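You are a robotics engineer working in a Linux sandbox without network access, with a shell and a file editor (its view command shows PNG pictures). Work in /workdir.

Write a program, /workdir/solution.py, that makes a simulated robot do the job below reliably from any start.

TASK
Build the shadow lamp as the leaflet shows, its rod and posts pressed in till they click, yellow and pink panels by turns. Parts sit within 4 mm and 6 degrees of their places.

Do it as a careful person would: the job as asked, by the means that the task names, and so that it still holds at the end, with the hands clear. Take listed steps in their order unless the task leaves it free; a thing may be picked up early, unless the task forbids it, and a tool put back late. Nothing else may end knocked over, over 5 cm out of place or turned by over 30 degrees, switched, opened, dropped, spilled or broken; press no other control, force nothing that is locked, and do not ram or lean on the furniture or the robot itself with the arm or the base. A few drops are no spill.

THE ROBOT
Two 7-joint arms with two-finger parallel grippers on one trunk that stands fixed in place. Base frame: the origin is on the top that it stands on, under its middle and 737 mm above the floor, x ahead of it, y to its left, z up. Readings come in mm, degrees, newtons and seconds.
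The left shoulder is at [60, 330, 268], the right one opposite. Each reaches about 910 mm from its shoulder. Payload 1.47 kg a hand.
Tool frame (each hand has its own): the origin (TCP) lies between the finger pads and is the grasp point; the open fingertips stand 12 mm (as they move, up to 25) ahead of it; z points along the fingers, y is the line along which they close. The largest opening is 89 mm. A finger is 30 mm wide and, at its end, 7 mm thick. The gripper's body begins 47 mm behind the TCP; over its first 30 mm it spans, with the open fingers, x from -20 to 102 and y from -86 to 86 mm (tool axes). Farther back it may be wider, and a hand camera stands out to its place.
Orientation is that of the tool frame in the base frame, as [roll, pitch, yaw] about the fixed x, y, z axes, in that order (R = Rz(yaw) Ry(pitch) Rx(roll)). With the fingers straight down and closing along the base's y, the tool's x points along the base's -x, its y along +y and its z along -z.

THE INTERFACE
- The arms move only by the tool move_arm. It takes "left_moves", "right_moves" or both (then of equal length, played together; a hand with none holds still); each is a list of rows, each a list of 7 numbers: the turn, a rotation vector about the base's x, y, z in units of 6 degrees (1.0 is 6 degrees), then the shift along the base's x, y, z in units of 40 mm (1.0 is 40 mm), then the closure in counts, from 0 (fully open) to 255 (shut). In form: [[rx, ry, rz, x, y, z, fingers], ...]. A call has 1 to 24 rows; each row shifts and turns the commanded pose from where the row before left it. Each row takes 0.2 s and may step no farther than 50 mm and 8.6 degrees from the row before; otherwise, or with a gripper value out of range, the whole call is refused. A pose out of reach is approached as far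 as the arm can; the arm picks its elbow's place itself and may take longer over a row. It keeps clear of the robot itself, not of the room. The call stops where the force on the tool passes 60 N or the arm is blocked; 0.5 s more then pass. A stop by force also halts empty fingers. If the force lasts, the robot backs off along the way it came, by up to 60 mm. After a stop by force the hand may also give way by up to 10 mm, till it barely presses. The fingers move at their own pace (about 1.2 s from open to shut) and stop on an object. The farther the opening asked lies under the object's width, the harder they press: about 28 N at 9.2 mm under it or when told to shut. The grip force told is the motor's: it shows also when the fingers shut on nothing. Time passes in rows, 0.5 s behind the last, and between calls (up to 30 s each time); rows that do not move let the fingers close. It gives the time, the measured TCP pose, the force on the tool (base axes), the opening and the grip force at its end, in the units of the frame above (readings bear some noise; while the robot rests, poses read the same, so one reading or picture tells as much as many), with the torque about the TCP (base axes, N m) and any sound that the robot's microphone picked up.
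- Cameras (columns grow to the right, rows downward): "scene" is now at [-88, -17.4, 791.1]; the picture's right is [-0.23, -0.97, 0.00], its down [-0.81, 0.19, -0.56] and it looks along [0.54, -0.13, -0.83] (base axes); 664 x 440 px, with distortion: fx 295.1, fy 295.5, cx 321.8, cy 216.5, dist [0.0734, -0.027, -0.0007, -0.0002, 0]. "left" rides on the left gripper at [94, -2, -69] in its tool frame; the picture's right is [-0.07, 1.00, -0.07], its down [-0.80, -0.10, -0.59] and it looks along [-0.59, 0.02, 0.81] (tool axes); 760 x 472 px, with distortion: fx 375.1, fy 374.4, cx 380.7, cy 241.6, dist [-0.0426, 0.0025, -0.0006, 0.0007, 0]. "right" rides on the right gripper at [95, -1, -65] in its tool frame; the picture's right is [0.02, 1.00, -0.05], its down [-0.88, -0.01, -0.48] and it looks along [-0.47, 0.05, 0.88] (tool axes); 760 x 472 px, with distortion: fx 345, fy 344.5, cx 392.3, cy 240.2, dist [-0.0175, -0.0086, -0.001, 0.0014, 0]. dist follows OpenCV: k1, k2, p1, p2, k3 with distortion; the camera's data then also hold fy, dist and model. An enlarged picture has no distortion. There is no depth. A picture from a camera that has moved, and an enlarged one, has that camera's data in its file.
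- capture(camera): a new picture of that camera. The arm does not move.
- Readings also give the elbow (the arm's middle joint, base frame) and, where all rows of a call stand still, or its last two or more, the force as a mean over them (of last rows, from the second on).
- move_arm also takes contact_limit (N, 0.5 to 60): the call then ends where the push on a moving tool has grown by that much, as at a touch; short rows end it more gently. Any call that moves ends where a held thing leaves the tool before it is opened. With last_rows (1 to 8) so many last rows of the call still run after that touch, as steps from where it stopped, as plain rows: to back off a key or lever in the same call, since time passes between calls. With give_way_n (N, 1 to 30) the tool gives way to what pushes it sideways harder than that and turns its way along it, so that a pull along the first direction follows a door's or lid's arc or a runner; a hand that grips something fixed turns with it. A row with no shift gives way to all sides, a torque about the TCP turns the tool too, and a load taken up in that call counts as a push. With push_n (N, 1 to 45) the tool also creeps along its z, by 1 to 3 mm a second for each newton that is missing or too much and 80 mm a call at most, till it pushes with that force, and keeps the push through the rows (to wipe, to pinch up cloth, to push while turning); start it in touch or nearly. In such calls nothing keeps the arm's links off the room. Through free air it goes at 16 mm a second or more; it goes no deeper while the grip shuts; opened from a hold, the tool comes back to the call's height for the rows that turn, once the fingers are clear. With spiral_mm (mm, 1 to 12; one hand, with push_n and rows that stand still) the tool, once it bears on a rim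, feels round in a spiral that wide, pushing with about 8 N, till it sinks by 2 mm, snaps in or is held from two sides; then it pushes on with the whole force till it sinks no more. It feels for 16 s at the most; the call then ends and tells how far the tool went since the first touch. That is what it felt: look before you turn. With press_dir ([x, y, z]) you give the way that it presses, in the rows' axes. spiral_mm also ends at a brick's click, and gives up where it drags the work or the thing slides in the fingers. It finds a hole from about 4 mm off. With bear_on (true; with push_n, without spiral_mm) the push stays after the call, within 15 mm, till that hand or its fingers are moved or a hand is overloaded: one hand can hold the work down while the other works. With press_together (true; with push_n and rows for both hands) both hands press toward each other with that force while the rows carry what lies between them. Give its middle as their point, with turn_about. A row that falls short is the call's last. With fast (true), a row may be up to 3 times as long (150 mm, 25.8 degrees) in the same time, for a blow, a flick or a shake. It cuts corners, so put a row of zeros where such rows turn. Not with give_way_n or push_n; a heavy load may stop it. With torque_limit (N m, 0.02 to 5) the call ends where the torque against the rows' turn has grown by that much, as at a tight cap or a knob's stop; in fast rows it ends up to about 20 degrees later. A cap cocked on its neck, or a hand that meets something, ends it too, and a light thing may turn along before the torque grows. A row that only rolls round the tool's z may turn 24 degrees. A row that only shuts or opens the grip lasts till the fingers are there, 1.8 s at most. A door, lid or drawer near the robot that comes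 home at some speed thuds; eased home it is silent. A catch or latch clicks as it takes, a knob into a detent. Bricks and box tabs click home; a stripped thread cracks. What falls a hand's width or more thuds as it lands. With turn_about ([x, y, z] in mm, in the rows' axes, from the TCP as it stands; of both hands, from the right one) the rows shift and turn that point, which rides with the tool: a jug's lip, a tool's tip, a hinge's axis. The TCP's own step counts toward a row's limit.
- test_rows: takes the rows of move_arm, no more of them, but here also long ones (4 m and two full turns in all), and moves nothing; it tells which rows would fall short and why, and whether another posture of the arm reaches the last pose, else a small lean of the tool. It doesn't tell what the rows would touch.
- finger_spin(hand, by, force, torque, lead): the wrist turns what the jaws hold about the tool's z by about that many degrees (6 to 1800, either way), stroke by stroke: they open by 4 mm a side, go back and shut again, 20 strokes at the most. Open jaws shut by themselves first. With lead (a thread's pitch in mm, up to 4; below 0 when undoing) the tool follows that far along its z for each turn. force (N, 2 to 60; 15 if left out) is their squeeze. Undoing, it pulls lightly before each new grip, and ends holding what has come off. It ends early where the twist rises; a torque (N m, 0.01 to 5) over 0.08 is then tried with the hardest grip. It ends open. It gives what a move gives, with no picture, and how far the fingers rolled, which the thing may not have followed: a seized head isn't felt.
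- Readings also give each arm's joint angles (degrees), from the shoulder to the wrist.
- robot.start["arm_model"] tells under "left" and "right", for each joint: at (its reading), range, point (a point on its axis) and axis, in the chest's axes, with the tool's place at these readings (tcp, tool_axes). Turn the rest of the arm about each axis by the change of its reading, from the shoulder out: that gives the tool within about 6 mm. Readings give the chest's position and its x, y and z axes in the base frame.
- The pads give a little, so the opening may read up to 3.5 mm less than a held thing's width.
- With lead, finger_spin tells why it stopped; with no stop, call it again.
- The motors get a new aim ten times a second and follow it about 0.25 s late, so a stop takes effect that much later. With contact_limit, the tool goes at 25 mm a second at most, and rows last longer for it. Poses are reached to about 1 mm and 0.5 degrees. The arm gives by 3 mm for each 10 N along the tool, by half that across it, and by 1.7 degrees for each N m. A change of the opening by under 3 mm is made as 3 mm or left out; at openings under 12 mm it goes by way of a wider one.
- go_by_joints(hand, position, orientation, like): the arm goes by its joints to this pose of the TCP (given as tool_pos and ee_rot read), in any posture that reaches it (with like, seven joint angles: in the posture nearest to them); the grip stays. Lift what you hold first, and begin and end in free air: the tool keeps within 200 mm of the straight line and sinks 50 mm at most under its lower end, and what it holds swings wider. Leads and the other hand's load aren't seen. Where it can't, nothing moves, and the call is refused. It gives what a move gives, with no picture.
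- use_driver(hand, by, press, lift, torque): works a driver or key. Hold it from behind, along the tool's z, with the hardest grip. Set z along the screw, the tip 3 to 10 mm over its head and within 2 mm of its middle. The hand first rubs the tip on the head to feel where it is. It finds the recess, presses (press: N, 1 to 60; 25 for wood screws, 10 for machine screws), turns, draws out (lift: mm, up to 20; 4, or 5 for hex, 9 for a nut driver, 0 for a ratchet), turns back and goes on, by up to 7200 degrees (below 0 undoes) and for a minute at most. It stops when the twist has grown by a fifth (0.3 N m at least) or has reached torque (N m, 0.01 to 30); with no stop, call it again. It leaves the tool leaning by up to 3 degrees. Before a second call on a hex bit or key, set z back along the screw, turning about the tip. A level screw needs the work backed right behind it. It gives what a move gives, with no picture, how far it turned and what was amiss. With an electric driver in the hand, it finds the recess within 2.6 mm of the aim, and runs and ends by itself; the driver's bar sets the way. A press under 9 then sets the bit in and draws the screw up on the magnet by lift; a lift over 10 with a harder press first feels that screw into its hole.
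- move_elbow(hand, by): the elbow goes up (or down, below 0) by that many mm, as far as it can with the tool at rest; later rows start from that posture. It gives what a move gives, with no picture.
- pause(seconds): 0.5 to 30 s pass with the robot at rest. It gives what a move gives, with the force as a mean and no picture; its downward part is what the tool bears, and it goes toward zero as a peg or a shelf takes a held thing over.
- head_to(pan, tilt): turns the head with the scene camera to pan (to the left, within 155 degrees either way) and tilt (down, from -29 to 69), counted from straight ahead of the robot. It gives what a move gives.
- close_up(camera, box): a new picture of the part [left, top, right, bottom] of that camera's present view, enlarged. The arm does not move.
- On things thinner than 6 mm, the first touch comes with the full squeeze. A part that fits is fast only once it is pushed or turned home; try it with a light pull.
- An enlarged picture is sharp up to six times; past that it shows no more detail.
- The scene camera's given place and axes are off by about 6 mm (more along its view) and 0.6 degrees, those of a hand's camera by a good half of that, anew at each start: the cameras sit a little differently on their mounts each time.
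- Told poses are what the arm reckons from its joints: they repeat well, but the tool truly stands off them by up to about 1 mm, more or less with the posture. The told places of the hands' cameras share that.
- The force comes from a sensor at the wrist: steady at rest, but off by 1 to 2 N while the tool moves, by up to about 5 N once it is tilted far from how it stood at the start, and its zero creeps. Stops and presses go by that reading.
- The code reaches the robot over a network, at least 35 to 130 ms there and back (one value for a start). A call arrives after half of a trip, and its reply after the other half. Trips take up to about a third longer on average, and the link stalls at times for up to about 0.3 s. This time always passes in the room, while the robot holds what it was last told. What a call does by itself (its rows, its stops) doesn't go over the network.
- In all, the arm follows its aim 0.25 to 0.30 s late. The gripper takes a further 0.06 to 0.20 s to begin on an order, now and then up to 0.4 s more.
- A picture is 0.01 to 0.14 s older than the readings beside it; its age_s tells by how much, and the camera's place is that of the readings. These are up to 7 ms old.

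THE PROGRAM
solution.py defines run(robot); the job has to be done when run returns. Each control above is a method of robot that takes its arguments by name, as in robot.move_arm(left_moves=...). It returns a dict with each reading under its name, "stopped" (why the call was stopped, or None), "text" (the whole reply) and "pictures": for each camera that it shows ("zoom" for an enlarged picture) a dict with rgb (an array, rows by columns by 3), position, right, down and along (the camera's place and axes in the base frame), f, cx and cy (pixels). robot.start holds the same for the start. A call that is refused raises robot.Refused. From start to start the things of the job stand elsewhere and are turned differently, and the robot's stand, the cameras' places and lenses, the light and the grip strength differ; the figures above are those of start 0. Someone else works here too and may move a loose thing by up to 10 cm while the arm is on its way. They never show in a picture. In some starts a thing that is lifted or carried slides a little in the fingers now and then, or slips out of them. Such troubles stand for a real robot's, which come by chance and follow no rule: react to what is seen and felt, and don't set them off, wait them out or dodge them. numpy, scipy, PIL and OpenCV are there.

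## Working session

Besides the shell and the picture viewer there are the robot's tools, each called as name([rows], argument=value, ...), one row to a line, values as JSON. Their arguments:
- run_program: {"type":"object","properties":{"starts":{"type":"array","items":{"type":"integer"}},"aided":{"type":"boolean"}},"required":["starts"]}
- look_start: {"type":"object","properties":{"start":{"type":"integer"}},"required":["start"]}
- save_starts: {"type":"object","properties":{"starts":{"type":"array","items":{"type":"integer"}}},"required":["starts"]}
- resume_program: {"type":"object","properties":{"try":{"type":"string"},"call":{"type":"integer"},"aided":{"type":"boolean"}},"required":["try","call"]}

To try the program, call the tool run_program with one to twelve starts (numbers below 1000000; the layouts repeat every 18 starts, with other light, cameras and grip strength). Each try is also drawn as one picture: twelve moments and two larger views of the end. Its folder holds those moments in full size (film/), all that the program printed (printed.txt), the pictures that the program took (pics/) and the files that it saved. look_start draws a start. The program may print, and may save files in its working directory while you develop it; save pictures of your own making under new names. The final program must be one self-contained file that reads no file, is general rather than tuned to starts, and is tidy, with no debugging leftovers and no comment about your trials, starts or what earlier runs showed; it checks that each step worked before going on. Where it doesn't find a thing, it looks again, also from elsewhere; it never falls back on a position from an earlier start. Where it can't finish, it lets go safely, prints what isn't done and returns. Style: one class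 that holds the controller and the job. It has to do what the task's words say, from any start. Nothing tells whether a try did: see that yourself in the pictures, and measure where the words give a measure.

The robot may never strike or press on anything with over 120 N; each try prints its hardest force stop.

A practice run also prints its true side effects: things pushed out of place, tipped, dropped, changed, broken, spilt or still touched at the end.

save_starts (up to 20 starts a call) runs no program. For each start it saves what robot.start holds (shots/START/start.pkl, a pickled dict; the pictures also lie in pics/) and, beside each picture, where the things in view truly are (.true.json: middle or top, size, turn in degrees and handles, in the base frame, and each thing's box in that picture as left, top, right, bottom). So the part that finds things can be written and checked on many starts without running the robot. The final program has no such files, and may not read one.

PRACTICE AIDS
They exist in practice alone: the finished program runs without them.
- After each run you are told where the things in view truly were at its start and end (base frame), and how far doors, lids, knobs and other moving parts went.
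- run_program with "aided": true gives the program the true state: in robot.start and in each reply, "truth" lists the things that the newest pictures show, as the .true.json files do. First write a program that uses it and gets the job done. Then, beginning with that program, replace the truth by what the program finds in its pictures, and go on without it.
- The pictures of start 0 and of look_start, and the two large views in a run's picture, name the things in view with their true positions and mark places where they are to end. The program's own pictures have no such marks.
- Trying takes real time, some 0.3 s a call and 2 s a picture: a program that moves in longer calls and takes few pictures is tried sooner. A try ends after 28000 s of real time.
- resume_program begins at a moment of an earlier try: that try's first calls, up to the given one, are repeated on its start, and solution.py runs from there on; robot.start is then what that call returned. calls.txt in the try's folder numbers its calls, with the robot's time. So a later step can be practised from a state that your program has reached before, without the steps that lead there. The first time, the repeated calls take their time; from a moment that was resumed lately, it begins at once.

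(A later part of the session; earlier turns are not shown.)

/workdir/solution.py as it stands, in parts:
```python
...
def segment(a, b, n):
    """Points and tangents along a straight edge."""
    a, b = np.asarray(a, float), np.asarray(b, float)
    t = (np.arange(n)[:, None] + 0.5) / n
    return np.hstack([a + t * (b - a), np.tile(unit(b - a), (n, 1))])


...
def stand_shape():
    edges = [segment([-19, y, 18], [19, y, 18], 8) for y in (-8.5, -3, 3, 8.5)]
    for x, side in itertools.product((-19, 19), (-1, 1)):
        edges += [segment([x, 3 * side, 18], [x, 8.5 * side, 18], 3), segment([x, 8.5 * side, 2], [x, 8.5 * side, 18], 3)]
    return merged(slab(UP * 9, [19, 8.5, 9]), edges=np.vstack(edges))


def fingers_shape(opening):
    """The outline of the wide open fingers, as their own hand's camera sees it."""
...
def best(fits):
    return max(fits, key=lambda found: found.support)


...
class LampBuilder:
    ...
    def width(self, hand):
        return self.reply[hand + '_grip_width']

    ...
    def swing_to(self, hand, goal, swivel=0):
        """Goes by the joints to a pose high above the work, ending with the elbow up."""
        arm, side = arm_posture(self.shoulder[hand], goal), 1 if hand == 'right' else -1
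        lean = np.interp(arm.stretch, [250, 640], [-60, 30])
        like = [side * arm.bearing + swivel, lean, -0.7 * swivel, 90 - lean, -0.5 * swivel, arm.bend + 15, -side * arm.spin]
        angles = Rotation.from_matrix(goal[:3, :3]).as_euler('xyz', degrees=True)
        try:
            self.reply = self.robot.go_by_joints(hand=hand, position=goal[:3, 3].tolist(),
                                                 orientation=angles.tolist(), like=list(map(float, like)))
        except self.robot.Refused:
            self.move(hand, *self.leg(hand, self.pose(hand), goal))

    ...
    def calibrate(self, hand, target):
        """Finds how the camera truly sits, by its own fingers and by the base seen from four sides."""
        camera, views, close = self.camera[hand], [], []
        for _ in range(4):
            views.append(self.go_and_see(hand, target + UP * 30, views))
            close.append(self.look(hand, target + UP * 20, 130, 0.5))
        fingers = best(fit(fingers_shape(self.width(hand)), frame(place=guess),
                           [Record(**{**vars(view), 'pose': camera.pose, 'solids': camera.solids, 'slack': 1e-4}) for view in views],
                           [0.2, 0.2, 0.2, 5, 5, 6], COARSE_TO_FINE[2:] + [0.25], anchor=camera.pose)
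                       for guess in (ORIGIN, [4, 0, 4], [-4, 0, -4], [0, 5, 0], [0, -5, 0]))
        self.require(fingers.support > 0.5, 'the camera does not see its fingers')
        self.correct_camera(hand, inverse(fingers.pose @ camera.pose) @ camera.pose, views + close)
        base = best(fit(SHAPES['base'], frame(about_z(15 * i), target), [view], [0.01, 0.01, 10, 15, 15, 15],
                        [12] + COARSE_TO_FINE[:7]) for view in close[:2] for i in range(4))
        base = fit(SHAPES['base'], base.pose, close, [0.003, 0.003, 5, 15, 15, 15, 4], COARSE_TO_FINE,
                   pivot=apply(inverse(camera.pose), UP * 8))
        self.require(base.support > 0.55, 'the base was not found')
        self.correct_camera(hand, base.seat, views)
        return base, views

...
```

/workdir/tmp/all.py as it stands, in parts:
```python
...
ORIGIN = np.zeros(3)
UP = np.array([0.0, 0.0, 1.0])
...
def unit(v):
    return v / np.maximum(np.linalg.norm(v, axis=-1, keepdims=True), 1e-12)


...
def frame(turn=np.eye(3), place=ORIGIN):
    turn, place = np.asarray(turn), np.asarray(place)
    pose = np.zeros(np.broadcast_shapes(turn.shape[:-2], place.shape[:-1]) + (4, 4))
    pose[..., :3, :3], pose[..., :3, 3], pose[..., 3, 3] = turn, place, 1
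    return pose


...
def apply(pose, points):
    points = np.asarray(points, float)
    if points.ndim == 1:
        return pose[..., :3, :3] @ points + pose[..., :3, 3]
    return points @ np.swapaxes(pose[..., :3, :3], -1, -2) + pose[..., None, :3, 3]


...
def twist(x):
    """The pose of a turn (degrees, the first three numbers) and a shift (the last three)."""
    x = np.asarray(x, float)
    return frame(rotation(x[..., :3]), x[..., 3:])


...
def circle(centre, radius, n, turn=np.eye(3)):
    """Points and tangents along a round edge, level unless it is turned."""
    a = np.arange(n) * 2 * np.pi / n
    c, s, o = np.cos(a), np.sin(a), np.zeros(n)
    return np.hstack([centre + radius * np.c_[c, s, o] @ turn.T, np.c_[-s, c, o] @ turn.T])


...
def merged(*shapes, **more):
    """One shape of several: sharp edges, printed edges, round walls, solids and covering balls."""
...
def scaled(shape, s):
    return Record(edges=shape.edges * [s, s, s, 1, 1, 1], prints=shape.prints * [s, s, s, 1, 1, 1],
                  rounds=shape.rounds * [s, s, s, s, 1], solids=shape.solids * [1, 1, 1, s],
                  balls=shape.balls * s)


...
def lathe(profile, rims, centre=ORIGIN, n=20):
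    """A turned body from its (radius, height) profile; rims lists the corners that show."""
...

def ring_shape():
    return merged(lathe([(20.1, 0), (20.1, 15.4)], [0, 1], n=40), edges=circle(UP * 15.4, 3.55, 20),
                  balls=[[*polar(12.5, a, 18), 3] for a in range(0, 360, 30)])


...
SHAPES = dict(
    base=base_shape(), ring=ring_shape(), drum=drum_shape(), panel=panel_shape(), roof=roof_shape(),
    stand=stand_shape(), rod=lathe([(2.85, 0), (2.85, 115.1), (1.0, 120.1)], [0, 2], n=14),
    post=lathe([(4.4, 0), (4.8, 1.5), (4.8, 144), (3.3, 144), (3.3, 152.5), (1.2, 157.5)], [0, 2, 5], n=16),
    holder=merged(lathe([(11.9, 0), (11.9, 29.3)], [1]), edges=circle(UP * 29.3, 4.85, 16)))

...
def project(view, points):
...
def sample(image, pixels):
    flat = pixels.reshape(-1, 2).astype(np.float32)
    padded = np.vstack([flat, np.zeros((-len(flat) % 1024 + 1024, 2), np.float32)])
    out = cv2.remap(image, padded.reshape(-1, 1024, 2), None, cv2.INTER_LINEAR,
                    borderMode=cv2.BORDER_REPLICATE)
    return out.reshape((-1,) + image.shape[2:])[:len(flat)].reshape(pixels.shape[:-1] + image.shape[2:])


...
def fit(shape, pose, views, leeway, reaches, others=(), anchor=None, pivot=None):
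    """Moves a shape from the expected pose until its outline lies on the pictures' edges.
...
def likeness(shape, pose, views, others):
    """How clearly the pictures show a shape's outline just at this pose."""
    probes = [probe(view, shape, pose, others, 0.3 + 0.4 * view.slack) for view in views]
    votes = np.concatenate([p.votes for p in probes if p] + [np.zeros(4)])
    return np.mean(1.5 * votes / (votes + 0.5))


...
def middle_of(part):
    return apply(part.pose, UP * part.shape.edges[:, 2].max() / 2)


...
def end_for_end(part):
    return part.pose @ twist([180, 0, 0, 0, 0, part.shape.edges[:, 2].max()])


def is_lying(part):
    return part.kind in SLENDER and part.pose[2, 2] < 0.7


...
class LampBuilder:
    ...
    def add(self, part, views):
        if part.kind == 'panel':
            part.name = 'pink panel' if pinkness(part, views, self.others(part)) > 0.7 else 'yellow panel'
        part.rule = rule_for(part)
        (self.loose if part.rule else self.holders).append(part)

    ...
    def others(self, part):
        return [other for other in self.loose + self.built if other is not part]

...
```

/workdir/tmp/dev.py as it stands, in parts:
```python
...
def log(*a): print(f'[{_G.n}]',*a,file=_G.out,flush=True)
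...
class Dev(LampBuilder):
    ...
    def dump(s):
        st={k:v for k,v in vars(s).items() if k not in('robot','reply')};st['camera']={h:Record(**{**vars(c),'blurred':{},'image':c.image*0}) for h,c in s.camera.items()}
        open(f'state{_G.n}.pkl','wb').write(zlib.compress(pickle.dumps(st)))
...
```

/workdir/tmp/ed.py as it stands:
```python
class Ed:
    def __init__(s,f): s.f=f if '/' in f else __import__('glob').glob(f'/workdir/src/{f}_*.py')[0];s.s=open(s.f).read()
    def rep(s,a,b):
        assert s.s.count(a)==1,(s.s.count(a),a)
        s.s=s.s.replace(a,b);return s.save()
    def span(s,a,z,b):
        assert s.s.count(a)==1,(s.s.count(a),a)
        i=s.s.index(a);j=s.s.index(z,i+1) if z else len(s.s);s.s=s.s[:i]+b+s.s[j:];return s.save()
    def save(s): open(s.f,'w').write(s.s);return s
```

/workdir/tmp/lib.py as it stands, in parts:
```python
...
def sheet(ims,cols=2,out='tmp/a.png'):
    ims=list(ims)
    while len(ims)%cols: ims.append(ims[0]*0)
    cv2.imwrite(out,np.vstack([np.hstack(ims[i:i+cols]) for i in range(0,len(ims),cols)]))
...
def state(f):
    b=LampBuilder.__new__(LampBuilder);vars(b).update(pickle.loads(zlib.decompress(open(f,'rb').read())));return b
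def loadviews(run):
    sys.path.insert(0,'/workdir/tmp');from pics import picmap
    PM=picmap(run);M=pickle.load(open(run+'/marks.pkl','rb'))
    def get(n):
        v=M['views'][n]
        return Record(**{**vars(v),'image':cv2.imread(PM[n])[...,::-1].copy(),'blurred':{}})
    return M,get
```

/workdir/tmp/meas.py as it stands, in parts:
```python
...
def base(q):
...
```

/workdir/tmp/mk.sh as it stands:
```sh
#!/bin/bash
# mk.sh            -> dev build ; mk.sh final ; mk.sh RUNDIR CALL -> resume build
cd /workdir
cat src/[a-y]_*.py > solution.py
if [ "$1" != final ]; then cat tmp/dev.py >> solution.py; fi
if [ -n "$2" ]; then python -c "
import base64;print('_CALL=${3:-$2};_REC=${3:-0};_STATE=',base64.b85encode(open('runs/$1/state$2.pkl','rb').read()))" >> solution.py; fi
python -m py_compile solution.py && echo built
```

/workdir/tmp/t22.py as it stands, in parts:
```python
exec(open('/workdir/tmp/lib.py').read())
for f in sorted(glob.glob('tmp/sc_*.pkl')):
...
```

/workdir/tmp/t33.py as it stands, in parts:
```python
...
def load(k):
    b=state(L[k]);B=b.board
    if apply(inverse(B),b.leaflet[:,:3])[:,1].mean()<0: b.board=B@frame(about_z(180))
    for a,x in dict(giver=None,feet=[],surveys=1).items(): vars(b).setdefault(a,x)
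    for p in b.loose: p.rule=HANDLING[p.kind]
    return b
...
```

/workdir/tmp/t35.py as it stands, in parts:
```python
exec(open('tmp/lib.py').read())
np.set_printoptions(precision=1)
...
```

```bash
cd /workdir && cat > tmp/t36.py <<'EOF'
exec(open('tmp/lib.py').read())
import re
C=[]
for f in sorted(glob.glob('runs/029_start36/log.txt')+glob.glob('runs/03[1-5]_start*/log.txt')):
    run=f[:-8];seen=[]
    for l in open(f):
        m=re.match(r'\[(\d+)\] INSPECT rod.*True \[(.*?)\] est-true \[(.*?)\]',l)
        if not m or np.abs(np.array(m[3].split(),float)).max()>20: continue
        n=int(m[1]);c=np.array(m[2].split(),float)
        if sum(np.linalg.norm(c-o)<10 for o in seen)>1: continue
        S=[k for k in sorted(int(s.split('state')[1][:-4]) for s in glob.glob(run+'/state*.pkl')) if k>=n]
        if not S or not os.path.exists(run+'/marks.pkl'): continue
        seen.append(c);b=state(f'{run}/state{S[0]}.pkl');M,get=loadviews(run)
        ns=[k for k in sorted(M['views']) if k<=n][-5::2];p=[p for p in b.loose if p.kind=='rod'][0]
        C.append(dict(tag=f'{run[5:8]}/{run[14:]}/{n}',V=[get(k) for k in ns],pose=p.pose,size=b.size,others=b.others(p)+b.holders+[b.base]))
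pickle.dump(C,open('tmp/rodends.pkl','wb'));print(len(C))
EOF
python tmp/t36.py; cat > tmp/t37.py <<'EOF'
exec(open('tmp/lib.py').read())
C=pickle.load(open('tmp/rodends.pkl','rb'))
def ends_shape():
    z=np.r_[np.arange(0.5,10,0.5),np.arange(110.5,120,0.5)]
    r=np.interp(z,[115.1,120.1],[2.85,1.0])
    return merged(rounds=np.c_[0*z,0*z,z,r,-0.37*(z>115.1)],edges=circle(ORIGIN,2.85,14),solids=SHAPES['rod'].solids)
ims=[]
for c in C:
    sh=scaled(ends_shape(),c['size']);L=120.1*c['size'];P=c['pose'];F=P@twist([180,0,0,0,0,L]);mid=apply(P,UP*L/2);out=[]
    for pose in (P,F):
        fits=[fit(sh,pose@frame(place=UP*z),c['V'],[1,1,.1,1,1,2],[1,.7,.5,.3,.2],c['others'],anchor=frame(pose[:3,:3],mid)) for z in (-4,-2,0,2,4)]
        out.append((max(f.support for f in fits),max(likeness(sh,f.pose,c['V'],c['others']) for f in fits)))
    print(c['tag'],np.round(np.array(out).T.ravel(),2))
    v=max(c['V'],key=lambda v:np.linalg.norm(np.diff(project(v,apply(P,[ORIGIN,UP*L])),axis=0)))
    side=unit(np.cross(P[:3,2],mid-v.pose[:3,3]));a,bb=np.meshgrid(np.r_[np.arange(-8,16,.125),np.arange(L-16,L+8,.125)][:384],np.arange(-6,6,.125))
    im=sample(v.image,project(v,P[:3,3]+a[...,None]*P[:3,2]+bb[...,None]*side))[...,::-1].copy();cv2.putText(im,c['tag'],(2,12),0,.45,(255,255,255),1);ims.append(im)
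sheet(ims,3)
EOF
python tmp/t37.py
```

```text
19
029/36/150 [0.67 0.58 0.77 0.67]
031/49/148 [0.68 0.52 0.75 0.66]
031/50/137 [0.71 0.59 0.76 0.65]
031/52/147 [0.63 0.52 0.66 0.6 ]
031/52/220 [0.62 0.5  0.66 0.58]
031/56/151 [0.69 0.49 0.75 0.57]
031/56/218 [0.69 0.5  0.74 0.59]
032/52/151 [0.62 0.7  0.63 0.75]
032/52/268 [0.65 0.74 0.68 0.76]
032/56/377 [0.76 0.56 0.82 0.65]
032/65/150 [0.7  0.56 0.67 0.6 ]
032/65/261 [0.81 0.71 0.85 0.72]
035/45/150 [0.71 0.58 0.81 0.69]
035/45/219 [0.69 0.58 0.79 0.7 ]
035/47/196 [0.54 0.49 0.56 0.6 ]
035/47/369 [0.71 0.75 0.73 0.78]
035/47/1098 [0.72 0.72 0.74 0.75]
035/56/149 [0.74 0.56 0.79 0.66]
035/56/222 [0.68 0.51 0.75 0.62]
```

View /workdir/tmp/a.png

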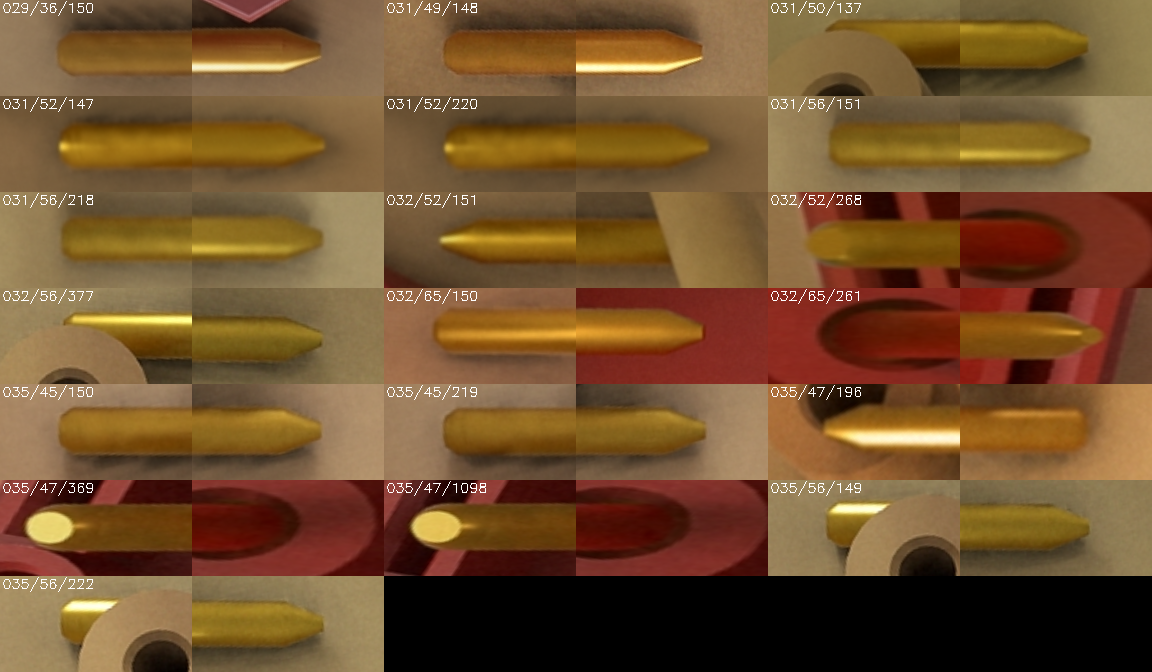

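```bash
cd /workdir && cat > tmp/t38.py <<'EOF'
exec(open('tmp/lib.py').read())
C=pickle.load(open('tmp/rodends.pkl','rb'))
wrong={'032/52/151','035/47/196'}
def ends_shape(span,rim,cone_at):
    z=np.r_[np.arange(0.25,span,0.5),120.1-np.arange(0.25,span,0.5)]
    prof=([0,1,cone_at,120.1],[1.9,2.85,2.85,1.0]);r=np.interp(z,*prof)
    return merged(rounds=np.c_[0*z,0*z,z,r,(np.interp(z+.1,*prof)-r)/.1],edges=circle(ORIGIN,1.9,rim) if rim else (),solids=lathe(list(zip(*prof[::-1])),[]).solids)
for span,rim,cone_at in [(6,0,115.1),(6,10,115.1),(6,0,114.1),(4,0,114.1)][int(sys.argv[1])::2]:
  R=[]
  for c in C:
    sh=scaled(ends_shape(span,rim,cone_at),c['size']);L=120.1*c['size'];P=c['pose'];F=P@twist([180,0,0,0,0,L]);mid=apply(P,UP*L/2);out=[]
    for pose in (P,F):
        fits=[fit(sh,pose@frame(place=UP*z),c['V'],[1,1,.1,1,1,2],[1,.7,.5,.3,.2],c['others'],anchor=frame(pose[:3,:3],mid)) for z in (-4,-2,0,2,4)]
        out.append(max(likeness(sh,f.pose,c['V'],c['others']) for f in fits))
    R.append((out[0]-out[1])*(-1 if c['tag'] in wrong else 1))
  up=np.array([abs(c['pose'][2,2])>.7 for c in C]);R=np.array(R)
  print(span,rim,cone_at,'lying',R[~up].round(2),'standing',R[up].round(2))
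EOF
python tmp/t38.py 0 & python tmp/t38.py 1; wait; awk -F'[][]' '$2>=900' runs/035_start45/log.txt | grep -E "PLAN|FAIL|SETDOWN|DROPPED| ev |sits .* False" | grep -v snap | cut -c1-140 | sed -n '1,14p'
```

```text
6 10 115.1 lying [0.25 0.14 0.19 0.12 0.14 0.27 0.27 0.19 0.23 0.25 0.23 0.18 0.05 0.19 0.2 ] standing [0.05 0.2  0.15 0.13]
4 0 114.1 lying [0.2  0.15 0.23 0.17 0.11 0.27 0.3  0.19 0.23 0.3  0.26 0.23 0.19 0.26 0.26] standing [0.25 0.03 0.17 0.18]
6 0 115.1 lying [0.15 0.14 0.12 0.14 0.16 0.22 0.21 0.11 0.18 0.23 0.22 0.2  0.12 0.17 0.17] standing [0.1  0.07 0.14 0.17]
6 0 114.1 lying [0.19 0.14 0.14 0.18 0.13 0.25 0.24 0.14 0.2  0.25 0.2  0.15 0.06 0.17 0.16] standing [0.2  0.07 0.11 0.12]
[913] FAIL it was not found
[986] FAIL it was not found
[1046] FAIL it was not found
[1128] FAIL it was not found
[1215] FAIL it was not found
[1282] FAIL it was not found
[1366] FAIL it was not found
[1450] FAIL it was not found
[1450] FAIL it was not found
```

```bash
cd /workdir && python - <<'EOF'
exec(open('tmp/ed.py').read())
Ed('b').rep('''def ring_shape():''','''def rod_ends_shape():
    """Only what tells the rod's blunt foot from its pointed tip."""
    heights, radii = (0, 1, 114.1, 120.1), (1.9, 2.85, 2.85, 1.0)
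    z = np.add.outer([0, 116.1], np.arange(0.25, 4, 0.5)).ravel()
    r = np.interp(z, heights, radii)
    return merged(rounds=np.c_[0 * z, 0 * z, z, r, 10 * (np.interp(z + 0.1, heights, radii) - r)],
                  solids=lathe(list(zip(radii, heights)), []).solids)


def ring_shape():''').rep("    holder=merged(lathe(","    rod_ends=rod_ends_shape(),\n    holder=merged(lathe(")
Ed('c').rep('''def is_lying(part):''','''def right_way_round(rod, ends, views, others):
    """The rod's pose, turned end for end if the shapes of its ends say so."""
    def clearness(pose):
        fits = [fit(ends, pose @ frame(place=UP * z), views, [1, 1, 0.1, 1, 1, 2], [1, 0.7, 0.5, 0.3, 0.2],
                    others, anchor=frame(pose[:3, :3], middle_of(rod))) for z in (-4, -2, 0, 2, 4)]
        return max(likeness(ends, found.pose, views, others) for found in fits)
    return max(rod.pose, end_for_end(rod), key=clearness)


def is_lying(part):''')
Ed('n').rep("""        if part.kind == 'panel':
            turned = end_for_end(part)""","""        if part.kind == 'rod':
            part.pose = right_way_round(part, self.shapes['rod_ends'], views, others)
        if part.kind == 'panel':
            turned = end_for_end(part)""")
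EOF
python - <<'EOF'
exec(open('tmp/lib.py').read())
for c in pickle.load(open('tmp/rodends.pkl','rb')):
    p=Record(kind='rod',shape=scaled(SHAPES['rod'],c['size']),pose=c['pose'])
    if right_way_round(p,scaled(SHAPES['rod_ends'],c['size']),c['V'],c['others']) is not p.pose: print('flipped',c['tag'])
EOF
awk -F'[][]' '$2>=820 && $2<=915' runs/035_start45/log.txt | grep -vE "   at |True \[-?0" | cut -c1-150 | tail -14; python - <<'EOF'
exec(open('/workdir/tmp/lib.py').read())
np.set_printoptions(precision=0)
M=pickle.load(open('runs/035_start45/marks.pkl','rb'));last=None
for n,t,hand,tool,w,load,T in M['hist']:
    for name,c,tilt in T:
        if 'drum' in name and n>750 and (last is None or np.linalg.norm(np.subtract(c,last))>4): print(n,hand,tool[:3,3],round(w),load,c,tilt);last=c
EOF
```

```text
flipped 032/52/151
flipped 035/47/196
[857]   sits drum False [ 1.9  0.8  0.   0.6 -0.2  0.4]
[872]   sits drum False [ 0.5  1.2 -0.   0.2  0.2  2.5]
[872]   sits yellow panel True [ 0.3 -0.1  0.2 -0.2 -0.  -1.3]
[885] INSPECT drum 0.36 [0.28, 0.29, 0.28, 0.29, 0.29] False [269.6 132.5  30.9] est-true [-14.4  13.5 -20.1] tilt 8.9/73
[900] INSPECT drum 0.34 [0.27, 0.27, 0.28, 0.27, 0.27] False [270.8 130.3  46. ] est-true [-13.2  11.3  -5. ] tilt 15.2/73
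[913] INSPECT drum 0.34 [0.29, 0.3, 0.28, 0.28, 0.31] False [268.5 129.4  54.4] est-true [-15.5  10.4   3.4] tilt 10.0/73
[913] found roo68@196,-146 pin70@522,340 pin67@598,269 pin67@545,147 yel69@609,140 holders 13
[913] FAIL it was not found
[913] RECOVER
751 right [449. -28. 196.] 4 panel [284.0, 119.0, 51.0] 73
```

```bash
cd /workdir && python - <<'EOF'
exec(open('/workdir/tmp/lib.py').read())
np.set_printoptions(precision=0)
M=pickle.load(open('runs/035_start45/marks.pkl','rb'));last=None;prev=None
for n,t,hand,tool,w,load,T in M['hist']:
    for name,c,tilt in T:
        if 'drum' in name:
            if last is not None and np.linalg.norm(np.subtract(c,last))>4 and load!='drum': print(prev,'->',n,hand,tool[:3,3],round(w),load,c,tilt)
            last=c;prev=(n,c,tilt)
EOF
awk -F'[][]' '$2>=470 && $2<=760' runs/035_start45/log.txt | grep -E "PLAN|drum|FAIL|thud|SLID|STOP" | cut -c1-140
```

```text
(700, [398.0, 31.0, 117.0], 0) -> 701 left [330. -99. 350.] 10 post [284.0, 119.0, 51.0] 73
[497] PLAN drum  [547.1   1.1  10. ] right tilt -0 spin 16 gap 20.3 reach 117 cost 3 t=874 real=1130
[500]   fit sight_part drum sup 0.83 n 169 strain 3.2 d [ 0.1 -0.1 -0.  -0.4 -0.6 -1.3] est-true [-0.3 -0.7 -3.1] tilt 0.2/0
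[513]   fit hand drum sup 0.73 n 383 strain 7.7 d [-0.6 -0.2 -0.   0.1 -0.4 -1.6] est-true [ 0.1 -0.4 -1.4] tilt 0.7/1
[523]   sits drum True [ 0.1 -0.2  0.  -0.3 -0.5 -1.9]
[523] PLAN post  [ 368.2 -259.4   10.3] right tilt 0 spin 7 gap 40.0 reach 85 cost 1 t=901 real=1172
[555] PLAN post  [472.1 144.6  10.3] right tilt 0 spin 1 gap 29.6 reach 72 cost 2 t=937 real=1219
[575]     lower [0.6 0.2 1.2] F [ 0.3 -0.3  0.3] w 10.1 STOP
[583] PLAN post  [ 305.4 -311.3   10.2] right tilt 0 spin 0 gap 20.5 reach 27 cost 3 t=966 real=1262
[607]     lower [-0.3  0.2  1.3] F [0.  0.1 0. ] w 9.5 STOP
[615] PLAN post  [ 273.8 -250.4   10.5] left tilt 0 spin -0 gap 40.0 reach 81 cost 3 t=1000 real=1310
[644]     lower [-0.8  0.2  0.9] F [-0.2  0.5  1. ] w 9.5 STOP
[660] PLAN post  [540.4  84.5  10.4] left tilt -0 spin -13 gap 14.1 reach 117 cost 3 t=1052 real=1375
[680]     lower [ 0.2 -0.6  1.2] F [0.1 0.7 1.2] w 10.1 STOP
[688] PLAN post SIDE [432.  213.9  14.6] left tilt 5 spin 111 gap 8.5 reach 89 cost 50 t=1080 real=1416
[701]   ev None | thud
[703] PLAN post  [329.8 -87.8 304. ] right tilt -9 spin -2 gap 40.0 reach 82 cost 4 t=1113 real=1452
[731]     lower [-0.5 -0.4  0.8] F [-0.2 -0.4  0.2] w 10.1 STOP
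[739] PLAN yellow panel  [474.5 234.4  10.1] right tilt 15 spin -1 gap 40.0 reach 80 cost 31 t=1152 real=1509
```

```bash
cd /workdir && awk -F'[][]' '$2>=219 && $2<=470' runs/035_start45/log.txt | grep -E "PLAN|SETDOWN|FAIL|thud" | cut -c1-110; python - <<'EOF'
exec(open('/workdir/tmp/lib.py').read())
np.set_printoptions(precision=0)
M=pickle.load(open('runs/035_start45/marks.pkl','rb'));k=0
for n,t,hand,tool,w,load,T in M['hist']:
    L=[(c,tilt) for name,c,tilt in T if 'post' in name and tilt>4]
    if L and k<3: print(n,hand,tool[:3,3],round(w),load,L);k+=1
b=state('runs/035_start45/state688.pkl');p=[p for p in b.loose if p.kind=='post'][0];print(apply(p.pose,[ORIGIN,UP*160]),b.base.pose[:3,3])
EOF
```

```text
[219] FAIL no hand can get at it
[281] PLAN post  [ 385.7 -228.8   10.3] right tilt 0 spin 33 gap 13.8 reach 106 cost 2 t=508 real=690
[300] SETDOWN post [426.8 181.2  10.4]
[300] PLAN post  [ 320.  -171.6   10.3] right tilt -0 spin 64 gap 19.4 reach 75 cost 2 t=546 real=735
[326] SETDOWN post [472.7 142.6  10.4]
[326] PLAN post  [ 325.1 -209.3   10.4] right tilt 0 spin -20 gap 24.4 reach 64 cost 0 t=588 real=782
[343] SETDOWN post [541.7  84.8  10.4]
[343] PLAN rod SIDE [ 332.2 -128.    12.1] right tilt -0 spin 106 gap 1.1 reach 98 cost 235 t=621 real=819
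[360] PLAN rod  [ 330.4 -130.9  287.4] left tilt 0 spin 9 gap 18.5 reach 77 cost 5 t=660 real=866
[390] PLAN ring  [ 440.  -120.4    9.5] left tilt 30 spin 17 gap 27.8 reach 58 cost 13 t=690 real=916
[403] FAIL dropped on purpose
[462] PLAN ring  [ 438.9 -123.7    9.6] right tilt 30 spin -17 gap 32.0 reach 51 cost 14 t=824 real=1071
299 right [428. 182. 156.] 19 None [([414.0, 112.0, 51.0], 81)]
300 right [427. 181. 217.] 19 None [([421.0, 135.0, 33.0], 77)]
301 right [428. 181. 217.] 19 None [([421.0, 135.0, 33.0], 77)]
[[432. 214.  15.]
 [411.  60.  51.]] [398.  32.  10.]
```

```bash
cd /workdir && python - <<'EOF'
exec(open('tmp/ed.py').read())
Ed('b').rep("edges += [segment([x, 3 * side, 18], [x, 8.5 * side, 18], 3), segment(","edges += [segment([x, 3 * side, 18], [x, 8.5 * side, 18], 3),\n                  segment(")
Ed('m').rep("90 - lean, -0.5 * swivel, arm.bend + 15, -side * arm.spin]","90 - lean, -0.5 * swivel,\n                arm.bend + 15, -side * arm.spin]")
f=[k for k in 'mn' if 'fingers = best(fit(' in Ed(k).s][0]
Ed(f).rep("""        fingers = best(fit(fingers_shape(self.width(hand)), frame(place=guess),
                           [Record(**{**vars(view), 'pose': camera.pose, 'solids': camera.solids, 'slack': 1e-4}) for view in views],
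""","""        on_tool = [Record(**{**vars(view), 'pose': camera.pose, 'solids': camera.solids, 'slack': 1e-4})
                   for view in views]
        fingers = best(fit(fingers_shape(self.width(hand)), frame(place=guess), on_tool,
""")
EOF
tmp/mk.sh final; cp -r src bak/src_036; awk 'length>120{print FILENAME": "FNR": "length}' solution.py; grep -nE "open\(|truth|pickle|import " solution.py; grep -c "^class " solution.py; python -m pyflakes solution.py 2>&1 | head -5; md5sum solution.py
```

```text
built
solution.py: 1410: 121
6:import itertools
7:from types import SimpleNamespace as Record
9:import cv2
10:import numpy as np
11:from scipy.spatial import cKDTree
12:from scipy.spatial.transform import Rotation
1
python3.13: No module named pyflakes
cb64d12442437ddfda64ff49fff7f350  solution.py
```

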